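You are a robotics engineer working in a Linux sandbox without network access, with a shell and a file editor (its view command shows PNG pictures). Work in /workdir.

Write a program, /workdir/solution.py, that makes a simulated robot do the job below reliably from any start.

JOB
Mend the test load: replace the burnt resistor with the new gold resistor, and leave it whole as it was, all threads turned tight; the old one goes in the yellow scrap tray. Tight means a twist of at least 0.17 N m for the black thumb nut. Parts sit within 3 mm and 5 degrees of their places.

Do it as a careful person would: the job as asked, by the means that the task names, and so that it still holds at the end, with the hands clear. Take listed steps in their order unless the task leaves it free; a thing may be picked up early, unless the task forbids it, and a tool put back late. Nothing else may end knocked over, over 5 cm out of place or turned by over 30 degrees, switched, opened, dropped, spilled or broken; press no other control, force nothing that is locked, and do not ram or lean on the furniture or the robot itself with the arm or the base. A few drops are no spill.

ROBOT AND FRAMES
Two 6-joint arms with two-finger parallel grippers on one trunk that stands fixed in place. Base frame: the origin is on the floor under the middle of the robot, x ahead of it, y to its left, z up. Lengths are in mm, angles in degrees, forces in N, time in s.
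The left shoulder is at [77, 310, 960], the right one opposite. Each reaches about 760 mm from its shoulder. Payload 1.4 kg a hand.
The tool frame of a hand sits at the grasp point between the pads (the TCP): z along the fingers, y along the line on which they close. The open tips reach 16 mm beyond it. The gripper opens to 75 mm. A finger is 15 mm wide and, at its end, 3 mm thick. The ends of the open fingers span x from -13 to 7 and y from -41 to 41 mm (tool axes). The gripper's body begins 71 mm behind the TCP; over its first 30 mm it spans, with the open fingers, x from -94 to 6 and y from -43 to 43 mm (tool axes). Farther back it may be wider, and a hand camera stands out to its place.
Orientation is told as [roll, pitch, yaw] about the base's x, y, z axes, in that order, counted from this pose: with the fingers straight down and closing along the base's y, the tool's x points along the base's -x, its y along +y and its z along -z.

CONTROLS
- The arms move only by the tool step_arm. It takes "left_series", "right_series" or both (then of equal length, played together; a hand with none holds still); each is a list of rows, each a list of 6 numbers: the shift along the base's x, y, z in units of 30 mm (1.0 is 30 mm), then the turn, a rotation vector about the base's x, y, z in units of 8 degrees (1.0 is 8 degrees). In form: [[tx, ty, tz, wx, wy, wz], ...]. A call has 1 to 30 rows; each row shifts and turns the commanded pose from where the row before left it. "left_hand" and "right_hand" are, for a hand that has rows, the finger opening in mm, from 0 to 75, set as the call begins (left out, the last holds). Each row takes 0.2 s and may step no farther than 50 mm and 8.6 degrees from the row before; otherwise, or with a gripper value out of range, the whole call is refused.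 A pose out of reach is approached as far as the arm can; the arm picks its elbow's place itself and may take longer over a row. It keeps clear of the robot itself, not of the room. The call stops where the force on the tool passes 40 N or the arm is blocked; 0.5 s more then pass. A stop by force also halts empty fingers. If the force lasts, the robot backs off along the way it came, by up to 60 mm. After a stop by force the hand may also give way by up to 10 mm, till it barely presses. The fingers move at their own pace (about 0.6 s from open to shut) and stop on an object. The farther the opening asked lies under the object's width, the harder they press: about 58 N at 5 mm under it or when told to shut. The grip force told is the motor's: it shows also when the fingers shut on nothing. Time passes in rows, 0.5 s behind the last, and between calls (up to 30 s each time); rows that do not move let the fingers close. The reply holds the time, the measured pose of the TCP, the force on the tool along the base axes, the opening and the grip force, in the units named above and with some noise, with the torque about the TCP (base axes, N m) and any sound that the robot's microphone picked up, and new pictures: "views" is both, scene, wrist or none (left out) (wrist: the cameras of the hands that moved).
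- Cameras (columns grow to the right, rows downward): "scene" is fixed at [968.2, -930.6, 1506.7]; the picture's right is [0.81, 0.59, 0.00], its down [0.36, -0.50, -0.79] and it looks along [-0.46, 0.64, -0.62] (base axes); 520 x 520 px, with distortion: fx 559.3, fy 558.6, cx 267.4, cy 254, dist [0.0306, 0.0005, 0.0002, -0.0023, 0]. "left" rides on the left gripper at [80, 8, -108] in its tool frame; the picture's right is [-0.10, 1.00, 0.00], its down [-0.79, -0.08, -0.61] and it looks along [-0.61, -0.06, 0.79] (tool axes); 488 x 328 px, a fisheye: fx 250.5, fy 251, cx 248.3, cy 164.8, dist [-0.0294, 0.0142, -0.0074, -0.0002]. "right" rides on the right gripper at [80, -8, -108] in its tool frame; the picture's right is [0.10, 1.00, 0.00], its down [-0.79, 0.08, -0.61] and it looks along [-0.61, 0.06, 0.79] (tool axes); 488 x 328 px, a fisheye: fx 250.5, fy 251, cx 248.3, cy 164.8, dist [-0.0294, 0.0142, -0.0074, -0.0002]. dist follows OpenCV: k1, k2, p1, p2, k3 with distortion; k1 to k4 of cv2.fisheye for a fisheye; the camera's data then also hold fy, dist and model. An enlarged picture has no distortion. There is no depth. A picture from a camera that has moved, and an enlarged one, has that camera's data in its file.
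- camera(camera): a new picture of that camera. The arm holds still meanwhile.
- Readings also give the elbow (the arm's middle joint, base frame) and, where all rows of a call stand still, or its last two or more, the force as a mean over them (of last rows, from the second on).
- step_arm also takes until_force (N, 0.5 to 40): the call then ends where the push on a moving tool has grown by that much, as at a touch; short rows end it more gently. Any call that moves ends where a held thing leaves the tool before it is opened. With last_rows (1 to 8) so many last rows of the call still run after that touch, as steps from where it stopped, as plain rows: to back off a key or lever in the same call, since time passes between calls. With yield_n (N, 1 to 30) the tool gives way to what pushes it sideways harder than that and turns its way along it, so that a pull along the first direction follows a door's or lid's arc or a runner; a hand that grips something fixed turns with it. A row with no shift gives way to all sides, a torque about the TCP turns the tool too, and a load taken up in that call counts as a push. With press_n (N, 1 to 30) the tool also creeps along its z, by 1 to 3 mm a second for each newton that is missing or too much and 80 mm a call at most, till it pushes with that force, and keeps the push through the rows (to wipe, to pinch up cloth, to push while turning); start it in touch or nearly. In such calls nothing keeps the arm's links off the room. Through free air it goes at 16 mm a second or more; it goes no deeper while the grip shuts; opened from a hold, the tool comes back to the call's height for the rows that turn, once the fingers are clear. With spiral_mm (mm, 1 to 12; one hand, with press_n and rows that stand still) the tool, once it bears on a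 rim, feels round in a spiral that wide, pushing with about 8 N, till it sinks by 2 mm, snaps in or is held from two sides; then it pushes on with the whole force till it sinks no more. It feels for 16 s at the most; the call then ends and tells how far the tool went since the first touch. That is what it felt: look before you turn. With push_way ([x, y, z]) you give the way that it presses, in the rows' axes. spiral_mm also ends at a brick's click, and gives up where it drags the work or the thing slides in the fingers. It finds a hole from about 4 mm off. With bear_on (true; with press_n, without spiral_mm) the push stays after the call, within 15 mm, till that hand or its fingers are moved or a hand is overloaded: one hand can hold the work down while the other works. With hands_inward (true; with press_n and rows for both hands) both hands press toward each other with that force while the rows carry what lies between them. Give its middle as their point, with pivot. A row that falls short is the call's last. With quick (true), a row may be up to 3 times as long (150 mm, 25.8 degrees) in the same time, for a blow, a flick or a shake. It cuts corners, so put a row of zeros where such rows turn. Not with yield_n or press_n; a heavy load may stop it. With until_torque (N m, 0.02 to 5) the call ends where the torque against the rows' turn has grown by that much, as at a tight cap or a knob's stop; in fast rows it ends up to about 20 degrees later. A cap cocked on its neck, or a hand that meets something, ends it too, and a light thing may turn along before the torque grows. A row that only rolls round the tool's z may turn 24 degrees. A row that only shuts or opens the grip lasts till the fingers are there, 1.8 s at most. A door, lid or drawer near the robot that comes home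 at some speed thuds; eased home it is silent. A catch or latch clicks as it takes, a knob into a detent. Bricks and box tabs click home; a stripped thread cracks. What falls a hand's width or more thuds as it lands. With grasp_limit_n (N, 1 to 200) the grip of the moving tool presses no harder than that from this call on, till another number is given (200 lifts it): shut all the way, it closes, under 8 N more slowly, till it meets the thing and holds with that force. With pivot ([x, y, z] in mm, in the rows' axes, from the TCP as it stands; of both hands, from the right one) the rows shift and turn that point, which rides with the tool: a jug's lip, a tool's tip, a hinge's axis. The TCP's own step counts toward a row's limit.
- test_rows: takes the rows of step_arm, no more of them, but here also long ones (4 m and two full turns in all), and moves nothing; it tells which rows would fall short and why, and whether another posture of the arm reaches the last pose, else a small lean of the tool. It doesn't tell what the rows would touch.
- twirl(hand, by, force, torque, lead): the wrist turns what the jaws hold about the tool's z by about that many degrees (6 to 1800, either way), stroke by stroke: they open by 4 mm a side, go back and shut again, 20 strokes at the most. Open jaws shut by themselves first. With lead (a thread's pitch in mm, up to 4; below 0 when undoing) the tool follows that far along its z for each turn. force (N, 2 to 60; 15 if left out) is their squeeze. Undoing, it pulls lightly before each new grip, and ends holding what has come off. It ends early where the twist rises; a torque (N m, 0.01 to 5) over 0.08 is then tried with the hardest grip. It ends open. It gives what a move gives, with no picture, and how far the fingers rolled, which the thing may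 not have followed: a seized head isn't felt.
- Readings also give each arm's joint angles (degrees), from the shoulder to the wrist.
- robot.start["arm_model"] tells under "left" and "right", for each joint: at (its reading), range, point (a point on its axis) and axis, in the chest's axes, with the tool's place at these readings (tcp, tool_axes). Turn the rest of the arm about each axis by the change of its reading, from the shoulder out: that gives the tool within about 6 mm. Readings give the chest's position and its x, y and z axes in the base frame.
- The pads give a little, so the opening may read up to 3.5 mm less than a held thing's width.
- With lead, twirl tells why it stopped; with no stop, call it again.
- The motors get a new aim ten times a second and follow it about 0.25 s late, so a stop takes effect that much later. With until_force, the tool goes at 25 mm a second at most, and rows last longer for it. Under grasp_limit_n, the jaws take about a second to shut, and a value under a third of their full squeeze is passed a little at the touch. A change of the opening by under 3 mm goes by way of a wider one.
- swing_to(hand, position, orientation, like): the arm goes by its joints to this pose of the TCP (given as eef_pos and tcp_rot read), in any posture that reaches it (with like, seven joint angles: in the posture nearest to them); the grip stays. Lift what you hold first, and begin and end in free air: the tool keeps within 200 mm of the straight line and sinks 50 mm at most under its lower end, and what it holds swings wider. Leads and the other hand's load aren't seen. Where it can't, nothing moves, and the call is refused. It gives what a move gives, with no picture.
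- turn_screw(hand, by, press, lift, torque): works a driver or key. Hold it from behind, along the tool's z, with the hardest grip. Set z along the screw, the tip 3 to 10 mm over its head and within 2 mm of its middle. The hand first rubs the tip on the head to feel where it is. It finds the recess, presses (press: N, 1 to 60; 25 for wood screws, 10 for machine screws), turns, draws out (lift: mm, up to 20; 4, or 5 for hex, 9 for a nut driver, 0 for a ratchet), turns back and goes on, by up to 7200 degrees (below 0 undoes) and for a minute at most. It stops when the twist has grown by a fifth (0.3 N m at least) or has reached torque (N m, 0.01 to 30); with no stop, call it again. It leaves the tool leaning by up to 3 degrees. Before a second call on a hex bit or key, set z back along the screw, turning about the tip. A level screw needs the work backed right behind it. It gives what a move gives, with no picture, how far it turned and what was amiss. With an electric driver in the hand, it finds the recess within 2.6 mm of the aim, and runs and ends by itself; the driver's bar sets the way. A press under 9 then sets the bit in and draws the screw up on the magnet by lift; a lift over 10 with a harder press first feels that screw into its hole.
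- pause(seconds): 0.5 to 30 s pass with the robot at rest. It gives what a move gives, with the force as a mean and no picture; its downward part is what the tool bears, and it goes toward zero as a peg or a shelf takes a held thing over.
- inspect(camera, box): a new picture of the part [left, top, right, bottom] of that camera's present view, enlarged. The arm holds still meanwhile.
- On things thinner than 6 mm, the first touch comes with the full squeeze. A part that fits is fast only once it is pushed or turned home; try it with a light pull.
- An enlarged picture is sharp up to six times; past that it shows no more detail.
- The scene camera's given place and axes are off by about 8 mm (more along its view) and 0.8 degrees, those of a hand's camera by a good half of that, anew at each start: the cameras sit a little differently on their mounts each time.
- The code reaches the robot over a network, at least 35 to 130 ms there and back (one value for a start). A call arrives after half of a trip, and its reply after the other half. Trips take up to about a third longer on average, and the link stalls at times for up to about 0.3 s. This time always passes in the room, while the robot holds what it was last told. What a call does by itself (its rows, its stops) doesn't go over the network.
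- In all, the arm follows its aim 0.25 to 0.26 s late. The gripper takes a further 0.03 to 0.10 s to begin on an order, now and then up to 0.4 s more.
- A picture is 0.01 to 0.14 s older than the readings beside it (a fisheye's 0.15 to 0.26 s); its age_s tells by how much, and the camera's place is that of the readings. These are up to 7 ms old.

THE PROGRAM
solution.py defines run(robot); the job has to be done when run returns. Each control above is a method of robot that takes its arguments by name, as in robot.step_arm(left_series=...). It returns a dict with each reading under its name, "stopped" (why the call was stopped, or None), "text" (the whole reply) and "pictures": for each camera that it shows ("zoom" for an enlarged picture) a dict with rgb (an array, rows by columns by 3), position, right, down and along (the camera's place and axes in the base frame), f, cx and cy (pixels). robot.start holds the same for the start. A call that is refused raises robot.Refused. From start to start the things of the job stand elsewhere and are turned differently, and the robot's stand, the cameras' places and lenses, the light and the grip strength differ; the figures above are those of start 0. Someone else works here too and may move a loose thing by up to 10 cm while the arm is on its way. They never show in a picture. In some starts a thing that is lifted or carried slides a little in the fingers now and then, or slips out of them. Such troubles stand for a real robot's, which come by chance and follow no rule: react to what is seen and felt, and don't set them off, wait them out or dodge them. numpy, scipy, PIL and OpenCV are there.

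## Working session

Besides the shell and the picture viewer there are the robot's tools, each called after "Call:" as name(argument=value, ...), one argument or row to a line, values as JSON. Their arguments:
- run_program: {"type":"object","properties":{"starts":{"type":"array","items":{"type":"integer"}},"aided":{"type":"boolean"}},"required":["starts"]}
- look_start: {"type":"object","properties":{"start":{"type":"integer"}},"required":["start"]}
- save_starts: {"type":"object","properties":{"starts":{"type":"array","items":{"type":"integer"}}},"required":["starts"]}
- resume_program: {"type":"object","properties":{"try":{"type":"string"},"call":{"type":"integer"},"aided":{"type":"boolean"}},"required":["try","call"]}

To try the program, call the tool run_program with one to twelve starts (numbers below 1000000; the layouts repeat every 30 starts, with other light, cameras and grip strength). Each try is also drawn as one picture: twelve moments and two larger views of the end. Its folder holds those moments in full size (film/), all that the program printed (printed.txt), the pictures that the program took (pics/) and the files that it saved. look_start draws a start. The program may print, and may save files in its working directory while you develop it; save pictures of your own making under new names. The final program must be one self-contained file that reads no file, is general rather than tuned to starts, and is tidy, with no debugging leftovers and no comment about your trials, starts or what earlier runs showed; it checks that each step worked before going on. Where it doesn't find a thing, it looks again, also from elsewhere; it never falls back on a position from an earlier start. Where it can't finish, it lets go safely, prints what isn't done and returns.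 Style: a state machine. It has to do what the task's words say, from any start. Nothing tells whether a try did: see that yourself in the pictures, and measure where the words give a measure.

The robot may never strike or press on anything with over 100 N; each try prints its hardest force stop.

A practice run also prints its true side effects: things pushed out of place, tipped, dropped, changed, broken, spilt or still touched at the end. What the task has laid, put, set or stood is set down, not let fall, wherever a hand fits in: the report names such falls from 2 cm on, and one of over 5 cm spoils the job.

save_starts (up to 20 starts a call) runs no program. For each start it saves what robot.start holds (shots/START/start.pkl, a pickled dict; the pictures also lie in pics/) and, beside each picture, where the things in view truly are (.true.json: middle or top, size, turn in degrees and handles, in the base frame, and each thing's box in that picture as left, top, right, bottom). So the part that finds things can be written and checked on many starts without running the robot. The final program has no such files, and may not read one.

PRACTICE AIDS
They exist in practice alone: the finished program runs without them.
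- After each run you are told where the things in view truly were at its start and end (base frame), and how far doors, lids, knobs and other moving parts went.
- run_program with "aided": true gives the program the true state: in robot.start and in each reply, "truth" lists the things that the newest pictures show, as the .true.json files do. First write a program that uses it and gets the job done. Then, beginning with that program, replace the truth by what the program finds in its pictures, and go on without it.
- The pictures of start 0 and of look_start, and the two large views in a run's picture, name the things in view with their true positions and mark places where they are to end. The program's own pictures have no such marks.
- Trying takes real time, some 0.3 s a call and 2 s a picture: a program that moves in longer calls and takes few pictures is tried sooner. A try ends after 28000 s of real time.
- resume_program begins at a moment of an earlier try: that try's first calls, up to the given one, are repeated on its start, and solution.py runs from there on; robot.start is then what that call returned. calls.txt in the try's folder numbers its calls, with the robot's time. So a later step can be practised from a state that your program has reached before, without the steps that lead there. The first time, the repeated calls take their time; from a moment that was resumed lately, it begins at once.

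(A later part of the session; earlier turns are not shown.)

```bash
cd /workdir; cat src/a_geom.py src/b_shapes.py src/c_parts.py
```

```text
"""Mends the test load with the left arm, guided by the camera on its hand.

Lengths are in mm and angles in degrees; poses are 4 x 4 matrices. The work frame has its
origin on the table under the middle of the case, x away from the robot and z up.
"""
import re
from collections import namedtuple
from contextlib import suppress
from functools import cache
from itertools import combinations, product

import cv2
import numpy as np
from numpy.linalg import inv as inverse
from scipy.spatial import ConvexHull


class Setback(Exception):
    """A step did not work; it may be tried again."""


# ------------------------------------------------------------------ poses

UP = np.array([0.0, 0.0, 1.0])
FINGERS_DOWN = np.diag([-1.0, 1.0, -1.0])


def rot(vector):
    return cv2.Rodrigues(np.radians(np.asarray(vector, float)))[0]


def rotvec(matrix):
    return np.degrees(cv2.Rodrigues(np.ascontiguousarray(matrix[:3, :3]))[0].ravel())


def pose(position=(0, 0, 0), rotation=np.eye(3)):
    result = np.eye(4)
    result[:3, :3], result[:3, 3] = rotation, position
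    return result


def flat(x, y, z, yaw=0.0):
    return pose([x, y, z], rot([0, 0, yaw]))


def apply(p, points):
    return np.asarray(points, float) @ p[:3, :3].T + p[:3, 3]


def about(point, vector):
    """The turn by a rotation vector about a point."""
    turn = rot(vector)
    return pose(point - turn @ point, turn)


def raised(p, height):
    return pose(height * UP) @ p


def difference(a, b):
    """The shift and the rotation vector that lead from pose a to pose b."""
    return np.concatenate([b[:3, 3] - a[:3, 3], rotvec(b[:3, :3] @ a[:3, :3].T)])


def moved(p, step):
    return pose(p[:3, 3] + step[:3], rot(step[3:]) @ p[:3, :3])


def heading(p):
    return np.degrees(np.arctan2(p[1, 0], p[0, 0]))


def tilt(p):
    return np.degrees(np.arccos(np.clip(p[2, 2], -1, 1)))


def wrap(angle, period=360.0):
    return (angle + period / 2) % period - period / 2


def length(vector):
    return float(np.linalg.norm(vector))


def unit(vector):
    return vector / length(vector)


# ------------------------------------------------------------------ shapes

# A tint weighs red, green, blue and the least of the three so that a thing stands out from what surrounds it.
RED, GOLD, SOOTY = (1, -.5, -.5, 0), (.5, .5, -1, 0), (0, -.5, -.5, 0)
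LIGHT, DARK, GREY = (.33, .33, .33, 0), (-.33, -.33, -.33, 0), (0, 0, 0, 1)


def edge(a, b, outward, tint, step=3.0, trim=0.0):
    """Samples of an edge, as rows of point, direction, outward direction and tint."""
    a, b = np.asarray(a, float), np.asarray(b, float)
    size = length(b - a)
    way = (b - a) / size
    count = max(1, round((size - 2 * trim) / step))
    along = trim + (np.arange(count) + .5) / count * (size - 2 * trim)
    return np.c_[a + along[:, None] * way, np.tile(np.r_[way, outward, tint], (count, 1))]


def mirrored(samples, signs=((1, 1), (1, -1), (-1, 1), (-1, -1))):
    """Edge samples with their mirror images in x and y."""
    return np.vstack([samples * np.r_[[x, y, 1] * 3, 1, 1, 1, 1] for x, y in signs])


def rectangle(x, y, size_x, size_y):
    return np.array([[1, 1], [-1, 1], [-1, -1], [1, -1]]) * [size_x / 2, size_y / 2] + [x, y]


def circle(x, y, radius, sides=24):
    angles = np.arange(sides) * 2 * np.pi / sides
    return np.c_[x + radius * np.cos(angles), y + radius * np.sin(angles)]


def mark(outline, z, tint, step=3.0, trim=0.0):
    """The edge of a flat patch that has more of the tint than what lies around it."""
    return np.vstack([edge([*a, z], [*b, z], [b[1] - a[1], a[0] - b[0], 0] / np.hypot(*(b - a)), tint, step, trim)
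                      for a, b in zip(outline, np.roll(outline, -1, 0))])


class Solid:
    """A convex body."""

    def __init__(self, corners):
        self.corners = np.asarray(corners, float)
        self.planes = np.unique(ConvexHull(self.corners).equations.round(6), axis=0)

    def hides(self, eye, points, grow):
        """Tells for each point whether this body lies between it and the eye."""
        outside = self.planes[:, :3] @ eye + self.planes[:, 3] - grow
        rate = (points - eye) @ self.planes[:, :3].T
        crossing = -outside / np.where(np.abs(rate) < 1e-9, 1e-9, rate)
        enters = np.where(rate <= -1e-9, crossing, 0).max(1)
        leaves = np.where(rate > -1e-9, crossing, 1).min(1)
        return np.maximum(enters, 0) < np.minimum(leaves, 1)

    def gaps(self, points):
        return (points @ self.planes[:, :3].T + self.planes[:, 3]).max(1)

    def contour(self, eye):
        return []


class Prism(Solid):
    """An upright prism; with a tint, its contour is looked for in the pictures."""

    def __init__(self, outline, low, high, tint=None, step=2.0, trim=0.0):
        count = len(outline)
        super().__init__(np.c_[np.vstack([outline, outline]), np.repeat([low, high], count)])
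        self.edges = []
        if tint is None:
            return
        sides = np.roll(outline, -1, 0) - outline
        normals = np.c_[sides[:, 1], -sides[:, 0], np.zeros(count)] / np.hypot(*sides.T)[:, None]
        for i in range(count):
            a, b = outline[i], outline[(i + 1) % count]
            for start, end, other in (([*a, high], [*b, high], UP), ([*a, low], [*b, low], -UP),
                                      ([*a, low], [*a, high], normals[i - 1])):
                samples = edge(start, end, normals[i] + other, tint, step, trim)
                self.edges.append((np.array(start), normals[i], other, samples))

    def contour(self, eye):
        return [samples for point, one, other, samples in self.edges
                if ((eye - point) @ one > 0) != ((eye - point) @ other > 0)]


class Shape:
    """A thing made of convex bodies, with marks on it. Creases are marks that show from their outer side only."""

    def __init__(self, solids, marks=(), creases=()):
        self.solids, self.marks, self.creases = solids, list(marks), creases
        self.corners = np.vstack([np.zeros((0, 3))] + ([s.corners for s in solids] or [m[:, :3] for m in marks]))

    def hides(self, eye, points, grow):
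        return np.any([np.zeros(len(points), bool)] + [solid.hides(eye, points, grow) for solid in self.solids], 0)

    def gaps(self, points):
        return np.min([solid.gaps(points) for solid in self.solids], 0)

    def edges(self, eye, with_marks=True):
        contours = [samples for solid in self.solids for samples in solid.contour(eye)]
        creases = [rows[((eye - rows[:, :3]) * rows[:, 6:9]).sum(1) > 0] for rows in self.creases]
        rows = np.vstack(contours + (self.marks + creases if with_marks or not contours else []))
        return rows[~self.hides(eye, rows[:, :3], -0.15)]

    @cache
    def probes(self, step=6.0):
        """Points spread over the bodies."""
        return np.vstack([np.linspace(a, b, int(length(b - a) / step) + 2) for solid in self.solids
                          for a, b in combinations(solid.corners[::len(solid.corners) // 16 + 1], 2)])


def finger_solids(width):
    """The fingers at this opening, in the tool frame."""
    sections = ((16, -6, 2.5), (-15, -28, 6.5), (-71, -70, 24))
    return [Solid([[x, side * (width / 2 + y), z] for z, back, thick in pair for x in (6, back) for y in (0, thick)])
            for side in (-1, 1) for pair in (sections[:2], sections[1:])]


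def fingertip_shape(width):
    """The edges that the camera sees of the fingers' ends, in the tool frame."""
    lines = (((5.5, 1.1, 16), (5.5, 2.0, 16), (1, 0, 1), .15), ((6, 2.56, 13), (6, 5.21, -2), (0, 1, 0), 1.5),
             ((3, -.28, 16), (-4, -.28, 16), (0, -1, 0), 1.4), ((-8, -.32, 13), (-16, -.68, 1.5), (0, -1, 0), 2.8))
    half = np.array([0, width / 2, 0])
    return Shape([], [mirrored(edge(a + half, b + half, out, (.3, -.65, -.65, 0), step), ((1, 1), (1, -1)))
                      for a, b, out, step in lines])


GRIPPER_BODY = Prism(rectangle(-44, 0, 100, 120), -200, -71)
CAMERA_BODY = Solid(apply(pose([87, 8, -118], rot([0, -38, 0])), list(product((-17, 17), repeat=3))))
WRIST = Shape([GRIPPER_BODY, CAMERA_BODY])

# The parts. Each has its origin in the middle of its underside.
BOARD_TOP, SOCKET_FLOOR, SOCKET_RIM, SINK_SEAT, COVER_SEAT, NUT_SEAT, STUD_TOP = 8.0, 16.0, 21.2, 36.0, 52.0, 55.0, 63.0
STUD_Y, SOCKET_YS, THREAD_PITCH, THREAD_LENGTH, TRAY_FLOOR = 72.0, (-42.0, 0.0, 42.0), 1.0, 6.0, 4.0
FIN_XS = np.linspace(-17, 17, 7)


def case_shape(gold_ys):
    """The open case, in the work frame, with gold resistors in these sockets."""
    solids = [Prism(rectangle(0, 0, 91.6, 175.6), BOARD_TOP, SOCKET_FLOOR - 1)]
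    for side in (-1, 1):
        solids += [Prism(rectangle(0, side * 86.1, 91.8, 3.7), BOARD_TOP, COVER_SEAT),
                   Prism(rectangle(side * 44.05, 0, 3.7, 170), BOARD_TOP, 31.8),
                   Prism(circle(0, side * STUD_Y, 3, 8), BOARD_TOP, STUD_TOP)]
    lines = (((0, 87.95, 52.15), (44, 87.95, 52.15), (0, 1, 0), GREY, 3),
             ((0, 84.25, 52.15), (44, 84.25, 52.15), (0, -1, 0), GREY, 4),
             ((45.9, 85, 52.15), (45.9, 87.2, 52.15), (1, 0, 0), GREY, .7),
             ((45.9, 0, 31.8), (45.9, 82, 31.8), (1, 0, 0), GREY, 4),
             ((42.2, 0, 31.8), (42.2, 82, 31.8), (-1, 0, 0), GREY, 5),
             ((46, 0, 9.65), (46, 66, 9.65), (1, 0, -1), RED, 5),
             ((0, 88, 9.65), (26, 88, 9.65), (0, 1, -1), RED, 4))
    solids += [Prism(rectangle(0, y, 60, 22.6), BOARD_TOP, SOCKET_RIM + .8) for y in SOCKET_YS]
    solids += [Prism(rectangle(0, y, 55.8, 17.75), SOCKET_FLOOR, SINK_SEAT, GOLD, 1.5, 1) for y in gold_ys]
    return Shape(solids, [mirrored(edge(*line)) for line in lines] + [label_mark(y, SOCKET_FLOOR) for y in gold_ys])


def label_mark(y, z):
    return mark(rectangle(0, y, 50, 14.05), z + 20.5, LIGHT, 2.5, 1)


BOARD = Shape([Prism(rectangle(-10, 0, 170, 470), 0, BOARD_TOP)])
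BRACKETS = Shape([Prism(rectangle(0, 0, 106, 190), BOARD_TOP, 20)])
STUD = Shape([Prism(circle(0, 0, 3), 0.5, 7, GREY, 1)])
COVER = Shape([Prism(rectangle(0, 0, 92, 176), 0, 3, RED, 2.5, 1), Prism(rectangle(0, 0, 13, 54), 3, 24)],
              [mark(rectangle(x, y, 24, 3.2), 3, (-1, 0, 0, 0), 8, 1) for x in (-26, 26) for y in range(-56, 57, 8)])
COVER_HANDLE = Shape(COVER.solids[1:])
NUT = Shape([Prism(circle(0, 0, 7), 0, 3), Prism(circle(0, 0, 12.25, 48), 3, 15, DARK)],
            [mark(circle(0, 0, 3.35), 15, DARK)])
SINK = Shape([Prism(rectangle(0, 0, 36, 160), 0, 4, DARK, 3, 1), Prism(rectangle(0, 0, 35.8, 120), 4, 15.8)],
             [edge((x + side, -58, 16), (x + side, 58, 16), (side, 0, 0), GREY, 12)
              for x in FIN_XS for side in (-1, 1) if abs(x + side) < 17]
             + [edge((x - .6, side * 60, 16), (x + .6, side * 60, 16), (0, side, 0), GREY, .6)
                for x in FIN_XS for side in (-1, 1)],
             [edge((-17, side * 80, 4), (17, side * 80, 4), (0, side, 0), GREY, 2) for side in (-1, 1)]
             + [edge((x - .6, side * 60, 4), (x + .6, side * 60, 4), (0, side, 0), DARK, .6)
                for x in FIN_XS for side in (-1, 1)]
             + [mark(circle(0, side * STUD_Y, 4)[::-1], 4, GREY) for side in (-1, 1)])
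BLOCK = Shape([Prism(rectangle(0, 0, 56, 19), .5, 19.5, GOLD, 1.5, 1)])
RESISTOR = Shape([Prism(rectangle(0, 0, 55.8, 17.75), 0, 20, GOLD, 1.5, 1)], [label_mark(0, 0)])
BURNT = Shape([Prism(rectangle(0, 0, 56, 18), 0, 20, SOOTY, 1.5, 1)])
TRAY_OUTLINE = Shape([Prism(rectangle(0, 0, 120, 90), 0, 26, GOLD, 3, 7)])
TRAY = Shape([Prism(rectangle(0, side * 42.5, 120, 5), 0, 26) for side in (-1, 1)]
             + [Prism(rectangle(side * 57.5, 0, 5, 90), 0, 26) for side in (-1, 1)])
```

```bash
cd /workdir; cat src/c_parts.py | sed -n 1,60p | head -5; cat src/d_view.py src/e_chain.py
```

```text
# The parts. Each has its origin in the middle of its underside.
BOARD_TOP, SOCKET_FLOOR, SOCKET_RIM, SINK_SEAT, COVER_SEAT, NUT_SEAT, STUD_TOP = 8.0, 16.0, 21.2, 36.0, 52.0, 55.0, 63.0
STUD_Y, SOCKET_YS, THREAD_PITCH, THREAD_LENGTH, TRAY_FLOOR = 72.0, (-42.0, 0.0, 42.0), 1.0, 6.0, 4.0
FIN_XS = np.linspace(-17, 17, 7)

# ------------------------------------------------------------------ pictures

Fit = namedtuple("Fit", "pose support count information")


def camera_pose(picture):
    left, _, right = np.linalg.svd(np.array([picture["right"], picture["down"], picture["along"]], float).T)
    return pose(picture["position"], left @ right)


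def sample(image, pixels, method=cv2.INTER_CUBIC):
    """The colours at an array of pixel positions."""
    grid = np.asarray(pixels, np.float32).reshape(len(pixels), -1, 2)
    return cv2.remap(image, grid, None, method, borderMode=cv2.BORDER_REPLICATE).reshape(*np.shape(pixels)[:-1], 4)


class View:
    """A picture of the hand camera, with the poses of camera and tool in the work frame."""

    def __init__(self, picture, width):
        self.image = np.dstack([picture["rgb"], np.min(picture["rgb"], 2)]).astype(np.float32)
        self.focal = np.array([picture["f"], picture.get("fy", picture["f"])], float)
        self.centre = np.array([picture["cx"], picture["cy"]], float)
        self.fisheye = np.asarray(picture["dist"], float) if picture.get("model") == "fisheye" else None
        self.reading, self.hand = camera_pose(picture), Shape([GRIPPER_BODY, *finger_solids(width)])
        self.joints = self.camera = self.tool = None

    @property
    def eye(self):
        return self.camera[:3, 3]

    def bent(self, angle):
        return np.polyval(np.r_[self.fisheye[::-1], 1], angle * angle)

    def project(self, points):
        local = (np.atleast_2d(points) - self.eye) @ self.camera[:3, :3]
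        if self.fisheye is None:
            return local[:, :2] / np.maximum(local[:, 2:], 1e-3) * self.focal + self.centre
        radius = np.hypot(local[:, 0], local[:, 1]) + 1e-9
        angle = np.minimum(np.arctan2(radius, local[:, 2]), 1.45)
        return local[:, :2] * (angle * self.bent(angle) / radius)[:, None] * self.focal + self.centre

    def on_plane(self, pixels, z):
        """Where the rays through these pixels meet the level z."""
        plane = (np.atleast_2d(pixels) - self.centre) / self.focal
        if self.fisheye is not None:
            angle = radius = np.hypot(*plane.T) + 1e-9
            for _ in range(6):
                angle = radius / self.bent(angle)
            plane = plane * (np.tan(np.minimum(angle, 1.5)) / radius)[:, None]
        rays = np.c_[plane, np.ones(len(plane))] @ self.camera[:3, :3].T
        return self.eye + rays * ((z - self.eye[2]) / np.minimum(rays[:, 2], -1e-3))[:, None]

    def sees(self, points, others=()):
        """Tells for each point whether it is in the picture and hidden by neither the hand nor the others."""
        pixels = self.project(points)
        seen = (pixels > 3).all(1) & (pixels < np.array(self.image.shape[1::-1]) - 4).all(1)
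        if self.fisheye is not None:
            seen &= np.hypot(*((pixels - self.centre) / self.focal).T) < 1.0
        toward = self.eye - points
        clear = points + 3 * toward / np.linalg.norm(toward, axis=1)[:, None]
        for shape, place, ends in [(self.hand, self.tool, points)] + [(*other, clear) for other in others]:
            back = inverse(place)
            seen[seen] = ~shape.hides(apply(back, self.eye), apply(back, ends[seen]), 1.0)
        return seen

    def colours(self, points):
        """The colours at an array of points."""
        return sample(self.image, self.project(points.reshape(-1, 3)).reshape(*points.shape[:-1], 2))

    def scale(self, point):
        """Pixels to the mm at this point."""
        return self.focal[0] / length(point - self.eye)

    def visible_edges(self, shape, place, others, with_marks=True):
        rows = shape.edges(apply(inverse(place), self.eye), with_marks)
        return rows[self.sees(apply(place, rows[:, :3]), others)]

    def expected(self, rows, place):
        """Where the edge samples fall in the picture, and their outward normals there."""
        points = apply(place, rows[:, :3])
        pixels = self.project(points)
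        way = self.project(points + .2 * rows[:, 3:6] @ place[:3, :3].T) - pixels
        out = self.project(points + .2 * rows[:, 6:9] @ place[:3, :3].T) - pixels
        normals = np.c_[-way[:, 1], way[:, 0]] / (np.hypot(*way.T)[:, None] + 1e-12)
        return pixels, normals * np.where((normals * out).sum(1) < 0, -1, 1)[:, None]

    def edges_near(self, pixels, normals, tints, reach):
        """Finds along each normal the place where the tint drops most."""
        span = max(2, round(reach / 5), round(self.focal[0] / 500))
        offsets = np.arange(-2 * round(reach) - span - 1, 2 * round(reach) + span + 2) / 2
        lines = pixels[:, None] + offsets[:, None] * normals[:, None]
        aside = np.c_[-normals[:, 1], normals[:, 0]][:, None] * span / 2
        profile = (sum(sample(self.image, lines + k * aside) for k in (-1, 0, 1)) * tints[:, None]).sum(2) / 3
        drops, offsets = profile[:, :-2 * span] - profile[:, 2 * span:], offsets[span:-span]
        peaks = (drops[:, 1:-1] >= drops[:, :-2]) & (drops[:, 1:-1] >= drops[:, 2:])
        best = 1 + np.argmax(drops[:, 1:-1] * peaks * np.exp(-.5 * (offsets[1:-1] / reach) ** 2), 1)
        before, at, after = (drops[np.arange(len(best)), best + k] for k in (-1, 0, 1))
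        fine = np.clip(.25 * (before - after) / np.minimum(before - 2 * at + after, -1e-6), -.5, .5)
        return pixels + (offsets[best] + fine)[:, None] * normals, (at > 3) & (at >= before) & (at >= after)

    def likely_places(self, rows, guess, search, turn):
        """The few poses, shifted by up to search and turned by up to turn, whose edges match the picture best."""
        middle = apply(guess, rows[:, :3].mean(0))
        stride = max(1.0, search * self.scale(middle) / 16)
        smooth = cv2.GaussianBlur(self.image, (0, 0), stride)
        steps = np.arange(-search * self.scale(middle), search * self.scale(middle) + .1, stride)
        shifts = np.stack(np.meshgrid(steps, steps), -1)
        to_space = np.linalg.pinv((self.project(middle + np.eye(3)) - self.project(middle)).T)
        turns = round(turn * np.ptp(rows[:, :2], axis=0).max() / 300)
        peaks = []
        for depth, yaw in product((-.6, 0, .6), np.linspace(-turn, turn, 2 * turns + 1) if turns else [0]):
            place = pose(depth * search * unit(middle - self.eye)) @ about(middle, yaw * UP) @ guess
            pixels, normals = self.expected(rows, place)
            spots = pixels[:, None, None] + shifts
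            inner, outer = (sample(smooth, spots + k * stride * normals[:, None, None], cv2.INTER_LINEAR) for k in (-1, 1))
            score = np.tanh(np.einsum("nijc,nc->nij", inner - outer, rows[:, 9:]) / 15).mean(0)
            score *= 1 - .1 * (shifts ** 2).sum(2) / steps[0] ** 2
            peaks += [(score[i, j], pose(to_space @ shifts[i, j]) @ place)
                      for i, j in np.argwhere(score >= cv2.dilate(score, np.ones((5, 5))))]
        return [place for _, place in sorted(peaks, key=lambda peak: -peak[0])[:4]]

    def refine(self, shape, place, guess, spread, others, reach):
        """Draws a shape's edges onto those in the picture that lie within reach."""
        prior, scale = np.diag(1 / np.square(spread)), self.scale(apply(place, shape.corners.mean(0)))
        finest = max(1.5, .5 * scale)
        for window in [*np.geomspace(max(reach * scale, finest), finest, 4 if reach < 3 else 8), finest]:
            rows = self.visible_edges(shape, place, others, window <= max(2.5 * scale, finest + .01))
            if len(rows) < 8:
                return Fit(guess, 0.0, 0, np.zeros((6, 6)))
            pixels, normals = self.expected(rows, place)
            found, good = self.edges_near(pixels, normals, rows[:, 9:], window)
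            for _ in range(3):
                points = apply(place, rows[:, :3])
                errors = ((self.project(points) - found) * normals).sum(1)
                rates = np.stack([((self.project(points + .01 * axis) - found) * normals).sum(1) - errors
                                  for axis in np.eye(3)], 1) / .01
                slopes = np.c_[rates, np.radians(np.cross(points - place[:3, 3], rates))]
                weights = good / (1 + (3 * errors / window) ** 2) ** 2 / (window / 3) ** 2
                information = slopes.T @ (slopes * weights[:, None])
                pull = slopes.T @ (weights * errors) + prior @ difference(guess, place)
                place = moved(place, -np.linalg.solve(information + prior, pull))
        matched = normals[good & (np.abs(errors) < .65 * finest)]
        shares = np.linalg.eigvals(np.linalg.solve(normals.T @ normals + np.eye(2), matched.T @ matched))
        return Fit(place, float(shares.real.min()), len(matched), information)

    def fit(self, shape, guess, spread, others=(), search=0.0, turn=0.0, reach=1.5):
        """Fits a shape to the picture. spread: how far guess may be off, in its three shifts and three turns.

        The support of the result is the share of its edges that were found, in the direction where it is least.
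        """
        rows = self.visible_edges(shape, guess, others)
        starts = [guess]
        if search and len(rows) >= 8:
            starts += self.likely_places(rows[::len(rows) // 150 + 1], guess, search, turn)
        return max((self.refine(shape, start, guess, spread, others, reach) for start in starts),
                   key=lambda fit: fit.support * fit.count / (1 + .02 * length(difference(guess, fit.pose) / spread) ** 2))


def best(fits):
    return max(fits, key=lambda fit: fit.support * fit.count, default=Fit(np.eye(4), 0.0, 0, np.zeros((6, 6))))


# ------------------------------------------------------------------ the arm's geometry

GRIP_POINT = np.array([-2.0, 0.0, 11.0])    # the middle of the pads' ends, in the tool frame
MOVING_JOINTS = [0, 1, 3, 4, 5, 6]
JOINT_RESERVE = np.array([[8, 8], [8, 8], [38, 25], [12, 12], [20, 20], [9, 9]])    # kept from the limits in plans


def read_pose(reply, side):
    roll, pitch, yaw = reply[side + "_tcp_rot"]
    return pose(reply[side + "_eef_pos"], rot([0, 0, yaw]) @ rot([0, pitch, 0]) @ rot([roll, 0, 0]) @ FINGERS_DOWN)


def hand_at(point, yaw, lean, roll=0.0):
    """The tool pose with the pads' ends at a point; lean tips the wrist back, toward the camera's side."""
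    turn = rot([0, 0, yaw]) @ rot([0, -lean, 0]) @ rot([roll, 0, 0]) @ FINGERS_DOWN
    return pose(point - turn @ GRIP_POINT, turn)


def hand_angles(tool):
    """Yaw, lean and roll of a tool pose."""
    turn = tool[:3, :3] @ FINGERS_DOWN
    return np.degrees([np.arctan2(turn[1, 0], turn[0, 0]), np.arcsin(turn[2, 0]), np.arctan2(turn[2, 1], turn[2, 2])])


def hand_above(tips, yaw, lean):
    """The tool pose over the origin that has the fingers' lowest corner at the height tips."""
    tool = hand_at(np.zeros(3), yaw, lean)
    return raised(tool, tips - apply(tool, [[6, 0, 16], [-6, 0, 16]])[:, 2].min())


class Chain:
    """An arm's joints as the motors read them, in the base frame."""

    def __init__(self, start, side):
        model = {key: np.array(value, float) for key, value in start["arm_model"][side].items()}
        chest = pose(start["chest position"], np.array(start["chest axes"], float).T)
        self.zero, self.limits = model["at"][MOVING_JOINTS], model["range"][MOVING_JOINTS]
        self.points = apply(chest, model["point"][MOVING_JOINTS])
        self.axes = np.array([unit(chest[:3, :3] @ axis) for axis in model["axis"][MOVING_JOINTS]])
        self.tool = read_pose(start, side)

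    def links(self, joints):
        result = [np.eye(4)]
        for point, axis, angle in zip(self.points, self.axes, joints - self.zero):
            result.append(result[-1] @ about(point, axis * angle))
        return result

    def place(self, joints):
        return self.links(joints)[-1] @ self.tool

    def bearing(self, p):
        x, y = p[:2, 3] - self.points[0, :2]
        return np.degrees(np.arctan2(y, x))

    def solve(self, target, joints=None):
        """The joint angles that reach a pose, nearest to the given ones; None if there are none."""
        if joints is None:
            swing = self.bearing(target) - self.bearing(self.tool)
            turns = np.array([swing, 0, 0, 0, 0, heading(target) - heading(self.tool) - swing])
            joints = wrap(self.zero + turns * np.sign(self.axes[:, 2]))
        for _ in range(15):
            links = np.array(self.links(joints))
            tool = links[-1] @ self.tool
            error = difference(tool, target)
            if length(error) < .02:
                return joints
            axes = np.einsum("nij,nj->ni", links[:-1, :3, :3], self.axes)
            points = np.einsum("nij,nj->ni", links[:-1, :3, :3], self.points) + links[:-1, :3, 3]
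            slopes = np.c_[np.radians(np.cross(axes, tool[:3, 3] - points)), axes].T
            step = np.linalg.solve(slopes.T @ slopes + 1e-4 * np.eye(6), slopes.T @ error)
            joints = joints + step / max(1, np.abs(step).max() / 25)
        return None

    def margin(self, joints, reserve=JOINT_RESERVE):
        """By how many degrees the joints stay within their range, less a reserve."""
        if joints is None:
            return -90.0
        return (np.c_[joints - self.limits[:, 0], self.limits[:, 1] - joints] - reserve).min()


class Calibration:
    """Tells where hand and camera truly are, from the joints' readings. It learns from pictures of the case.

    Its numbers are the offsets of the six joints, the shift and turn of the arm's base, the shift
    of the hand on the wrist and the turn of the camera on the hand. The anchor takes up the rest,
    so that the latest sighting is met exactly.
    """

    def __init__(self, start, side):
        self.chain = Chain(start, side)
        self.nominal_mount = inverse(self.chain.tool) @ camera_pose(start["pictures"][side])
        self.origin, self.anchor, self.camera_shift = np.eye(4), np.eye(4), np.zeros(3)
        self.spread = np.repeat([3.0, 25.0, 2.5, 2.5, 0.5], [6, 3, 3, 3, 3])
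        self.numbers = np.zeros(18)
        self.sightings = []

    def base(self, numbers):
        return self.origin @ pose(numbers[6:9]) @ about(self.chain.points[0], numbers[9:12])

    def mount(self, numbers):
        return about(GRIP_POINT, numbers[15:]) @ pose(self.camera_shift) @ self.nominal_mount

    def tool(self, joints):
        numbers = self.numbers
        return self.anchor @ self.base(numbers) @ self.chain.place(joints + numbers[:6]) @ pose(numbers[12:15])

    def joints_for(self, tool, near=None):
        numbers = self.numbers
        target = inverse(self.anchor @ self.base(numbers)) @ tool @ pose(-numbers[12:15])
        joints = self.chain.solve(target, None if near is None else near + numbers[:6])
        return None if joints is None else joints - numbers[:6]

    def place(self, view):
        view.tool = self.tool(view.joints)
        view.camera = view.tool @ self.mount(self.numbers)
        return view

    def learn(self, view, fit, place):
        """Takes in that the thing of this fit truly has the given pose."""
        noise = np.diag(np.repeat([0.7, 0.2], 3) ** 2) + 4 * inverse(fit.information + 1e-4 * np.eye(6))
        seen = inverse(view.camera) @ fit.pose
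        known = [np.abs(sighting[0] - view.joints).max() < 6 for sighting in self.sightings]
        if sum(known) < 2:
            self.sightings.append((view.joints, seen, place, inverse(np.linalg.cholesky(noise))))
            self.update()
        self.anchor = np.eye(4)
        self.anchor = place @ inverse(self.tool(view.joints) @ self.mount(self.numbers) @ seen)
        self.place(view)

    def errors(self, numbers):
        base, hand = self.base(numbers), pose(numbers[12:15]) @ self.mount(numbers)
        return np.concatenate([weight @ difference(place, base @ self.chain.place(joints + numbers[:6]) @ hand @ seen)
                               for joints, seen, place, weight in self.sightings])

    def update(self):
        """Fits the numbers to all sightings; those that disagree with the rest count less."""
        errors = self.errors(self.numbers)
        slopes = np.stack([self.errors(self.numbers + step) - errors for step in .05 * np.eye(18)], 1) / .05
        step, weights = np.zeros(18), np.ones(len(errors))
        for _ in range(5):
            step = -np.linalg.solve(slopes.T @ (slopes * weights[:, None]) + np.diag(self.spread ** -2),
                                    slopes.T @ (weights * errors) + self.numbers / self.spread ** 2)
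            weights = 1 / np.sqrt(1 + ((errors + slopes @ step) / 2) ** 2)
        self.numbers = self.numbers + step
```

```bash
cd /workdir; cat src/f_arm.py src/h_swing.py
```

```text
# ------------------------------------------------------------------ moving and looking

JOINT_DRAG = np.array([0.17, 0.17, 0.25, 0.4, 0.35, 0.35])    # how far friction lets each joint trail its command


class Arm:
    """One arm with its gripper and camera. Poses are in the work frame."""

    def __init__(self, robot, side):
        self.robot, self.side = robot, side
        self.calibration = Calibration(robot.start, side)
        self.chain = self.calibration.chain
        self.lens = View(robot.start["pictures"][side], 0)
        self.lead, self.sounds = np.zeros(6), []
        self.note(robot.start)
        self.aim, self.command = self.joints, self.chain.place(self.joints)

    def note(self, reply):
        side = self.side
        told = np.array(reply[side + "_joint angles"], float)[MOVING_JOINTS]
        exact = self.chain.solve(read_pose(reply, side), told)
        self.joints = told if exact is None else exact
        self.width, self.squeeze = reply[side + "_width"], reply[side + "_grip_force"]
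        self.force, self.moment = np.array(reply[side + "_wrist_force"]), np.array(reply[side + "_moment"])
        self.listen(reply)

    def listen(self, reply):
        self.sounds += re.findall("snap|pop", str(reply.get("heard")))
        return reply

    def adopt(self, share=1.0):
        """Takes it that the command is off by this share of what the arm has missed its aim."""
        self.aim = self.aim + share * (self.joints - self.aim)
        self.command = self.chain.place(self.aim + self.lead)

    @property
    def tool(self):
        return self.calibration.tool(self.joints)

    @property
    def point(self):
        return apply(self.tool, GRIP_POINT)

    @property
    def foot(self):
        """A point on the axis round which the whole arm swings."""
        return apply(self.calibration.origin, self.chain.points[0])

    def bearing(self, point):
        x, y = (point - self.foot)[:2]
        return np.degrees(np.arctan2(y, x))

    @property
    def snapped(self):
        """Whether the last thing heard of the sockets was a snap."""
        return self.sounds[-1:] == ["snap"]

    def margin(self, target):
        return self.chain.margin(self.calibration.joints_for(target))

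    def above(self, tool, height):
        """A pose that is higher by so much, and leans more if the arm would not reach it else."""
        if height < 1:
            return tool
        point, (yaw, lean, roll) = apply(tool, GRIP_POINT) + height * UP, hand_angles(tool)
        return max((hand_at(point, yaw, lean + more, roll) for more in range(0, 31, 6)),
                   key=lambda target: min(self.margin(target), 0))

    def over(self, point, turn=0.0):
        """A pose to look from: at the point or as near to it as the arm gets, leaning no more than it must."""
        back = unit((self.foot - point) * [1, 1, 0])
        for short, lean in product(range(0, 400, 25), (8, 16, 24)):
            target = hand_at(point + short * back, self.bearing(point) + turn, lean)
            if self.margin(target) >= 0:
                return target
        raise Setback("no place to look from is in reach")

    def joints_at(self, target, near):
        joints = self.calibration.joints_for(target, near)
        if self.chain.margin(joints, 0) < -2:
            raise Setback("a pose on the way is out of reach")
        return joints

    def drive(self, plan, opening=None, **options):
        """Runs through joint angles, one set a row. Each joint is led by its drag."""
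        aim, lead, command, rows = self.aim, self.lead, self.command, []
        for joints in plan:
            aim, lead = joints, np.clip(lead + 4 * (joints - aim), -JOINT_DRAG, JOINT_DRAG)
            change = difference(command, self.chain.place(aim + lead))
            count = int(max(length(change[:3]) / 48, length(change[3:]) / 8.2) / (3 if "quick" in options else 1)) + 1
            step = np.r_[(change[:3] / count).round(1), (change[3:] / count).round(2)]
            command = moved(command, count * step)
            rows += [(step / np.repeat([30, 8], 3)).tolist()] * count
        if opening is not None:
            options[self.side + "_hand"] = float(opening)
        for first in range(0, len(rows), 30):
            reply = self.robot.step_arm(**{self.side + "_series": rows[first:first + 30]}, **options)
            self.note(reply)
            if reply["stopped"]:
                self.lead = np.zeros(6)
                self.adopt()
                raise Setback("the arm was stopped: " + reply["stopped"])
        self.aim, self.lead, self.command = aim, lead, command

    def play(self, path, opening=None, wait=0, **options):
        """Runs through poses, one a row, after some rows at rest."""
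        plan = [self.aim] * (wait + 1)
        for target in path:
            plan.append(self.joints_at(target, plan[-1]))
        self.drive(plan[1:], opening, **options)

    def path(self, start, end, step, turn=6.5):
        """Poses from start to end, in steps of so many mm and degrees; the wrist turns the way that it can.

        They lie on a straight line, unless that leaves the arm's reach.
        """
        ends = []
        for tool in (start, end):
            point, angles = apply(tool, GRIP_POINT), hand_angles(tool)
            angles[0] = self.bearing(point) + wrap(angles[0] - self.bearing(point))
            ends.append(np.r_[point, angles])
        change = ends[1] - ends[0]
        count = int(max(length(change[:3]) / step, np.abs(change[3:]).sum() / turn)) + 1
        straight = [hand_at(p[:3], *p[3:]) for p in np.linspace(*ends, count + 1)[1:]]
        if all(self.margin(tool) > -12 for tool in straight[1:-1:2]):
            return straight
        return [self.calibration.tool(joints)
                for joints in np.linspace(self.joints_at(start, None), self.joints_at(end, None), count + 1)[1:]]

    def go(self, *targets, step=30.0, **options):
        """Moves through free air."""
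        stops = [self.calibration.tool(self.aim), *targets]
        legs = [self.path(a, b, step) for a, b in zip(stops, stops[1:]) if length(difference(a, b)) > .01]
        self.play([tool for leg in legs for tool in leg + leg[-1:]], **options)
        if length(self.point - apply(targets[-1], GRIP_POINT)) > 12:
            self.adopt()
            raise Setback("the arm did not get where it was sent")

    def settle(self, target, tolerance=.8):
        """Comes down to a pose, again and again till friction lets it end there.

        Each joint arrives from one side, so that its play always lies the same way.
        """
        joints = self.joints_at(target, self.aim)
        run_up = self.joints_at(raised(target, 5), joints) - joints
        run_up += np.where(run_up < -.03, -.5, .5)
        for attempt in range(7):
            self.drive([joints + share * run_up for share in (1, 1, .7, .4, .15, 0)])
            miss = length((self.point - apply(target, GRIP_POINT)) * [1, 1, .4])
            self.adopt(.3 if miss < 2 else .7)
            if miss < tolerance + .1 * attempt:
                return

    def feel(self, height, step, give, up=UP):
        """Moves straight up or down and tells whether it got there. It stops where it trails by give, or at a snap."""
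        start, before, heard = self.calibration.tool(self.aim), self.point, len(self.sounds)
        way, distance = np.sign(height) * up, abs(height)
        for part in np.linspace(0, distance, int(distance / step) + 2)[1:]:
            self.play([pose((part - min(step, distance) * rest) * way) @ start for rest in (.3, 0)])
            if part - (self.point - before) @ way > give or (height < 0 and "snap" in self.sounds[heard:]):
                return False
        return True

    def relax(self):
        """Takes the push off whatever the hand touches."""
        self.aim, self.lead = self.joints, np.zeros(6)
        self.drive([self.aim] * 2)

    def shut(self, force):
        self.play([], 0, wait=6, grasp_limit_n=force)

    def open(self, width):
        for _ in range(3):
            self.play([], width, wait=2)
            if abs(self.width - width) < 2:
                return

    def view(self, picture):
        view = View(picture, self.width)
        exact = self.chain.solve(view.reading @ inverse(self.calibration.nominal_mount), self.joints)
        view.joints = self.joints if exact is None else exact
        return self.calibration.place(view)

    def look(self):
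        """The camera's whole picture."""
        return self.view(self.listen(self.robot.camera(camera=self.side))["pictures"][self.side])

    def look_at(self, points, border=8.0):
        """An enlarged picture of what lies within border of these points."""
        self.lens.joints = self.joints
        lens = self.calibration.place(self.lens)
        size = np.array(lens.image.shape[1::-1])
        pixels = np.clip(lens.project(points), 0, size)
        half = np.minimum(np.maximum(np.ptp(pixels, axis=0) / 2 + border * lens.scale(points.mean(0)), 36), size / 2)
        middle = np.clip((pixels.min(0) + pixels.max(0)) / 2, half, size - half)
        box = [int(value) for value in np.r_[middle - half, middle + half]]
        return self.view(self.listen(self.robot.inspect(camera=self.side, box=box))["pictures"]["zoom"])


# ------------------------------------------------------------------ turning a nut

LEAST_SWING = 40


class Swing:
    """The hand's arc round a stud, from its low to its high yaw. A rise is the nut's height over its seat.

    The camera tells at both ends and in the middle where the stud lies for the arm in that posture.
    """

    def __init__(self, bench, nut, leans=(22, 29, 36)):
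        self.bench, self.arm, self.nut, self.sightings = bench, bench.arm, nut, {}
        self.grip = nut.grips[0]
        ranges = {lean: self.range(hand_above(self.grip.tips, 0, lean)) for lean in leans}
        self.lean = max(leans, key=lambda lean: np.ptp(ranges[lean]) - 3 * lean)
        self.hand, (self.low, self.high) = hand_above(self.grip.tips, 0, self.lean), ranges[self.lean]
        self.span = self.high - self.low
        self.advance = max(self.span, LEAST_SWING) / 360 * THREAD_PITCH

    def strokes(self, height):
        """How many whole strokes go into so much of the thread."""
        return int(height / self.advance)

    def range(self, hand):
        centre, ends = self.nut.seat[:3, 3], []
        for way in (-10, 10):
            yaw = self.arm.bearing(centre)
            for _ in range(10):
                yaw += way * self.bench.allows(flat(*centre, yaw + way) @ hand, self.grip, self.nut)
            ends.append(yaw)
        spare = max(ends[1] - ends[0] - 180, 0) / 2
        return ends[0] + spare, ends[1] - spare

    def poses(self, yaws, rises):
        centres = [(self.arm.calibration.tool(joints) @ seen)[:3, 3] for joints, seen in self.sightings.values()]
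        terms = np.polyfit(list(self.sightings), centres, 2) if len(centres) == 3 else [self.nut.seat[:3, 3]]
        return [flat(*(np.polyval(terms, yaw) + rise * UP), yaw) @ self.hand for yaw, rise in zip(yaws, rises)]

    def at(self, yaw, rise):
        return self.poses([yaw], [rise])[0]

    def sight(self, yaw):
        view = self.bench.sight_case(6)
        self.sightings[yaw] = view.joints, inverse(view.tool) @ self.nut.seat

    def measure(self, start, end, rise, opening=None):
        """Runs through the arc without touching the nut, and comes back to its start."""
        self.bench.travel(self.at(start, rise + 25), opening)
        self.bench.sight_case(8)
        for yaw in (start, (start + end) / 2, end):
            self.arm.go(self.at(yaw, rise))
            self.sight(yaw)
        self.arm.go(self.at(start, rise))

    def arc(self, start, end, rises, step):
        count = int(np.ceil(abs(end - start) / step)) + 1
        return self.poses(np.linspace(start, end, count)[1:], np.linspace(*rises, count)[1:])

    def stroke(self, start, end, force):
        """Grips the nut and turns it, following the thread."""
        nut, before = self.nut, self.nut.rise
        nut.rise = float(np.clip(before + np.sign(end - start) * self.advance, 0, THREAD_LENGTH))
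        nut.place = raised(nut.seat, nut.rise)
        self.arm.play(self.arc(start, end, (before, nut.rise), 22), 0, wait=5, quick=True, grasp_limit_n=force)
        if abs(self.arm.width - self.grip.width) > 4:
            raise Setback("the fingers lost the nut")

    def back(self, start, end, look):
        """Lets go of the nut and swings back to the start; there it may take a fresh look."""
        self.arm.play(self.arc(end, start, [self.nut.rise] * 2, 22), self.grip.opening - 4, wait=2, quick=True)
        if look:
            self.sight(start)
            self.arm.play([self.at(start, self.nut.rise)])

    def rise_seen(self):
        self.bench.sight_case()
        self.bench.judge_seat(self.nut, self.bench.see(self.nut))
        if not self.nut.seated:
            raise Setback("the nut is not on its stud")
        return float(np.clip(self.nut.place[2, 3] - NUT_SEAT, 0, THREAD_LENGTH))

    def twist(self):
        """The twist that the hand puts on the nut, clockwise."""
        turn = self.arm.calibration.origin[:3, :3]
        lever = (self.arm.tool[:3, 3] - self.nut.seat[:3, 3]) / 1000
        return (turn @ self.arm.moment + np.cross(lever, turn @ self.arm.force))[2]
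```

```bash
cd /workdir; sed -n 1,240p src/g_bench.py
```

```text
# ------------------------------------------------------------------ the things on the bench

def is_red(r, g, b):
    return (r > 1.7 * g) & (r > 1.7 * b) & (r > 50)


def is_gold(r, g, b):
    return (r > 1.7 * b) & (g > 1.45 * b) & (g > .55 * r) & (r > 50)


def is_teal(r, g, b):
    return (g > 1.3 * r) & (b > 1.3 * r)


def is_dark(r, g, b):
    brightest = np.maximum(r, np.maximum(g, b))
    return brightest < .6 * cv2.medianBlur(np.clip(brightest, 0, 255).astype(np.uint8), 41)


def patches(mask):
    """The rows and columns of each connected patch of a mask, the largest first."""
    count, labels = cv2.connectedComponents(mask.astype(np.uint8))
    return [np.argwhere(labels == 1 + index) for index in np.argsort(-np.bincount(labels.ravel())[1:])[:30]]


def outline_of(points, shape):
    """Middle and size of the least rectangle round level points, and the heading that lays a shape along it."""
    middle, size, angle = cv2.minAreaRect(points[:, :2].astype(np.float32))
    extent = np.ptp(shape.corners, axis=0)
    return np.array(middle), np.sort(size), wrap(angle + 90 * ((size[0] > size[1]) != (extent[0] > extent[1])), 180)


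def misfit(shape, a, b):
    """How far, at most, a shape's corners lie apart in two poses: sideways and in height."""
    shifts = apply(a, shape.corners) - apply(b, shape.corners)
    return np.hypot(*shifts[:, :2].T).max(), np.abs(shifts[:, 2]).max()


def rolled(place, angle, yaw=0.0):
    """A resistor's pose after a roll about its long axis and a turn about its own upright."""
    return place @ about(10 * UP, [angle, 0, 0]) @ flat(0, 0, 0, yaw)


def faces(view, place):
    """Whether a resistor's top faces the camera."""
    return unit(view.eye - apply(place, 20 * UP)) @ place[:3, 2] > .25


def print_on(view, place):
    """The print on a resistor's top: by what share each spot is lighter than those before and behind it."""
    grid = np.stack(np.meshgrid(np.arange(-22, 22.1, .5), np.arange(-5, 5.1, .5), [20.5]), -1)[:, :, 0]
    shade = cv2.GaussianBlur(np.abs(view.colours(apply(place, grid))[..., :2].sum(2)) + 1, (0, 0), 1.6)
    return shade / cv2.GaussianBlur(shade, (61, 1), 10) - 1 + 1e-6


# tips: their height over the part's underside; shift: how far from its middle they take it;
# skew: by how much it turns as they shut on it
Grip = namedtuple("Grip", "yaw width opening tips cost shift skew", defaults=[0, 0, 0])
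Way = namedtuple("Way", "cost grip hold")    # hold: the part's pose in the tool frame
Goal = namedtuple("Goal", "cost pose")


class Part:
    """A loose thing.

    support: what a fit of it must have. aside: about where it is to be set down for a while.
    entry: how far it rises from its seat before it is free.
    """

    def __init__(self, name, shape, colour, support, grips=(), aside=None, entry=0.0, seat=None):
        self.name, self.shape, self.colour, self.support, self.grips = name, shape, colour, support, grips
        self.aside, self.entry, self.seat, self.seated = aside, entry, seat, seat is not None
        self.size = np.sort(np.ptp(shape.corners, axis=0)[:2])
        self.small = self.size[1] < 100
        self.place, self.hold, self.bad_holds = seat, None, []
        self.rise = 0.0    # of a nut: how far up its thread the strokes have taken it


MAP_STEP = 2.0
MAP = np.stack(np.meshgrid(np.arange(-200, 201, MAP_STEP), np.arange(-360, 601, MAP_STEP), indexing="ij"), -1)
OFF_BOARD = (np.abs(MAP - [-10, 0]) - [85, 235]).max(2)
LOOKOUTS = ((-30, 150), (-30, -100), (-90, 20), (0, 300), (70, 60), (50, -200), (-90, 250), (-90, -200), (0, 440))
LEVELS = (BOARD_TOP, 0.0, SOCKET_FLOOR, SINK_SEAT, NUT_SEAT)
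LEANS = (22, 15, 29, 8, 36, 40, 43, 46, -24, -34)


class Bench:
    """Knows where the things are, looks for them and plans the hand's way among them."""

    def __init__(self, arm):
        self.arm, self.case, self.sound, self.label = arm, case_shape(()), [], 0.0
        round_about = [Grip(yaw, 24, 44, 3.5) for yaw in range(0, 360, 30)]
        by_handle = [Grip(yaw, 56, 72, 7.5) for yaw in (0, 180)] + [Grip(yaw, 13, 32, 7.5, 20) for yaw in (-90, 90)]
        by_fins = [Grip(yaw, 36, 54, 3.5) for yaw in (-90, 90)]
        by_fins += [Grip(yaw, 36, 48, 8, 20, shift) for yaw, shift in product((-90, 90), (0, -30, 30))]
        by_body = [Grip(yaw, 18, 32, 10.5) for yaw in (0, 180)]
        by_body += [Grip(yaw, 56, 72, tips) for yaw, tips in product((-90, 90), (4, 9))]
        by_body += [Grip(yaw, 18, 28, 13, 20, shift) for yaw, shift in product((0, 180), (0, -16, 16))]
        by_body += [Grip(yaw + skew, 18, 42, 10.5, 2 * abs(skew), 0, skew)
                    for yaw, skew in product((0, 180), (-30, -20, 20, 30))]
        self.nuts = [Part(f"{name} thumb nut", NUT, is_dark, .4, round_about, (0, 100), STUD_TOP - NUT_SEAT,
                          flat(0, side * STUD_Y, NUT_SEAT)) for name, side in (("left", 1), ("right", -1))]
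        self.cover = Part("cover", COVER, is_red, .6, by_handle, (0, 415), STUD_TOP - COVER_SEAT, flat(0, 0, COVER_SEAT))
        self.sink = Part("heat sink", SINK, is_dark, .25, by_fins, (0, 280), STUD_TOP - SINK_SEAT, flat(0, 0, SINK_SEAT))
        self.burnt = Part("burnt resistor", BURNT, is_dark, .3, by_body, (-20, 190), SOCKET_RIM - SOCKET_FLOOR)
        self.spare = Part("new resistor", RESISTOR, is_gold, .45, by_body, (-20, 190), SOCKET_RIM - SOCKET_FLOOR)
        self.tray = Part("scrap tray", TRAY_OUTLINE, is_gold, .5)
        self.parts = [*self.nuts, self.cover, self.sink, self.burnt, self.spare, self.tray]

    def where(self, part):
        return part.place if part.hold is None else self.arm.tool @ part.hold

    def others(self, part=None):
        """The shapes and poses of the case and of all known things but this one."""
        return [(self.case, np.eye(4))] + [(TRAY if other is self.tray else other.shape, self.where(other))
                                           for other in self.parts if other is not part and other.place is not None]

    # ---- seeing

    def fit_case(self, search):
        """A view of the cover, or of the case while that is open, its fit, and its pose in the work frame."""
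        if self.cover.seated:
            shape, place, others = COVER, self.cover.seat, self.others(self.cover)
        else:
            shape, place, others = self.case, np.eye(4), self.others()[1:]
        for reach in (search, search + 12):
            view = self.arm.look_at(apply(place, shape.corners), reach + 4)
            fit = view.fit(shape, place, [6, 6, 6, 2, 2, 2], others, reach, reach / 4, 1.5 + reach / 8)
            if fit.support > .6 and fit.count > 70:
                return view, fit, place
        raise Setback("the case does not show where it should be")

    def sight_case(self, search=4.0):
        """Corrects the calibration by a look at the case. Returns the view."""
        view, fit, place = self.fit_case(search)
        self.arm.calibration.learn(view, fit, place)
        return view

    def height_over_case(self):
        """The height of the fingers in the case's own frame, even if that is off the board."""
        view, fit, place = self.fit_case(6)
        return apply(place @ inverse(fit.pose) @ view.tool, GRIP_POINT)[2]

    def sight_stud(self, nut):
        """Sets a nut's seat by its stud, which has play in the cover's hole."""
        view = self.sight_case(8)
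        fit = view.fit(STUD, nut.seat, [2, 2, .05, .05, .05, .05], [(nut.shape, self.where(nut))], 2.5)
        if fit.support > .4:
            nut.seat = flat(*fit.pose[:2, 3], NUT_SEAT)

    def fitted(self, part, view, guess, search, slant):
        """A part's fit to a picture. slant: by how many degrees it may lean otherwise than guessed."""
        spread, others = [search, search, 2 + slant / 2, slant, slant, max(search, slant)], self.others(part)
        in_seat = part.seat is not None and length((guess - part.seat)[:3, 3]) < 5
        if part is not self.spare or part.hold is not None or in_seat:
            return view.fit(part.shape, guess, spread, others, search, 0 if part.shape is NUT else search)
        block = view.fit(BLOCK, guess, spread, others, search, search, 2.5)
        if block.support < .3:
            return block
        doubts = np.arange(-3, 4) * min(2 * slant, 8) if slant > 1 else [0]
        choices = [(abs(roll) / 5000 + abs(doubt) / 200, rolled(block.pose, roll + doubt, yaw))
                   for roll, doubt, yaw in product((0, 90, -90, 180), doubts, (0, 180))]
        _, place = max(choices, key=lambda choice: self.likeness(view, choice[1]) - choice[0])
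        return view.fit(RESISTOR, place, [2, 2, 2, 3, 3, 3], others) if faces(view, place) else block._replace(pose=place)

    def likeness(self, view, place):
        """How much the top of this pose looks like a label, and like the known one. A hidden face may bear it."""
        if not faces(view, place):
            return .4 + .05 * place[2, 2]
        prints = [print_on(view, place @ pose([x, y, 0])) for x, y in product((0, -1.5, 1.5), (0, -1, 1))]
        contrast = np.median(np.abs(prints[0]))
        return contrast + (contrast > .075) * (1 + max((unit(each) * self.label).sum() for each in prints) / 2)

    def see(self, part, search=5.0):
        """Measures a part's pose near the one that it is thought to have. Returns the view."""
        guess = self.where(part)
        level = part.hold is None and tilt(resting(part)) < .1
        for reach, slant in ((search, .7 if level else 3), (search + 10, 12)):
            view = self.arm.look_at(apply(guess, part.shape.corners), reach + 6)
            fit = self.fitted(part, view, guess, reach, slant)
            if self.convinces(part, fit):
                self.take(part, view, fit)
                return view
        raise Setback(f"the {part.name} does not show where it should be")

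    def convinces(self, part, fit):
        """Whether a fit is good, and not one of another thing that looks alike."""
        middle = apply(fit.pose, part.shape.corners.mean(0))
        return fit.support > part.support and fit.count > 20 and all(
            shape.gaps(apply(inverse(place), [middle]))[0] > 0
            for shape, place in self.look_alikes(part) if shape is not TRAY_OUTLINE)

    def take(self, part, view, fit):
        """Notes a part's fitted pose. One that lies nearly level is taken to lie level, a small one on its ground."""
        part.place = fit.pose
        if part.hold is not None:
            part.hold = inverse(view.tool) @ fit.pose
        elif tilt(resting(part)) < (5 if part.small else 2):
            middle = apply(fit.pose, part.shape.corners.mean(0))
            part.place = about(middle, np.degrees(np.cross(resting(part)[:3, 2], UP))) @ fit.pose
            ground = BOARD_TOP * (BOARD.gaps(np.array([[*middle[:2], 4]]))[0] < 0)
            over, ray = apply(part.place, part.shape.corners)[:, 2].min() - ground, middle - view.eye
            if part.small and abs(over) < 6.5 and not is_in_case(middle):
                part.place = pose(-over * ray / ray[2]) @ part.place

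    def look_down_on(self, point, height=160.0, square=False):
        """Brings the camera over a point: facing away from the arm's foot, or square to the work frame."""
        point = np.r_[point[:2], height]
        yaw = 0.0 if square else self.arm.bearing(point)
        spot = point - 55 * rot([0, 0, yaw])[:, 0]
        empty = all(part.hold is None for part in self.parts)
        self.travel(self.arm.over(spot, yaw - self.arm.bearing(spot)), 0 if empty and square else None)

    def ground(self, view, level, others=()):
        """The bench as seen from straight above: red, green and blue at a level, and where that level shows."""
        points = np.dstack([MAP, np.full(MAP.shape[:2], level)])
        return view.colours(points).transpose(2, 0, 1)[:3], view.sees(points.reshape(-1, 3), others).reshape(MAP.shape[:2])

    def look_alikes(self, part):
        """The shapes and poses of known things whose colour a part may be taken for, or run together with."""
        if part in (self.cover, self.sink):
            return []
        things = [(other.shape, self.where(other)) for other in self.parts
                  if other is not part and other.place is not None and other.colour is part.colour]
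        if part.colour is is_gold:
            return things + [(RESISTOR, place) for place in self.sound]
        return things + [(COVER_HANDLE if part.shape is NUT else COVER, self.cover.place)]

    def guesses(self, part, view):
        """For each patch of the part's colour and about its size, the poses that the part may have."""
        half, found = part.shape.corners[:, 2].max() / 2, []
        colours, seen = self.ground(view, BOARD_TOP + half, self.look_alikes(part))
        mask = (part.colour(*colours) & seen).astype(np.uint8)
        for patch in patches(cv2.morphologyEx(mask, cv2.MORPH_OPEN if part.shape is NUT else cv2.MORPH_CLOSE, None)):
            middle, extent, yaw = outline_of(MAP[tuple(patch.T)], part.shape)
            if (extent > .6 * part.size).all() and (extent < 1.25 * part.size + 25).all():
                pixel = view.project(np.r_[middle, BOARD_TOP + half])
                spots = [view.on_plane(pixel, level + half)[0] - half * UP for level in LEVELS]
                places = [flat(*spot, yaw) for spot in spots if spot[2] < 10 or is_in_case(spot, part.size[1] / 3)]
                found.append((np.abs(np.log(extent / (part.size + 4))).sum(), places))
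```

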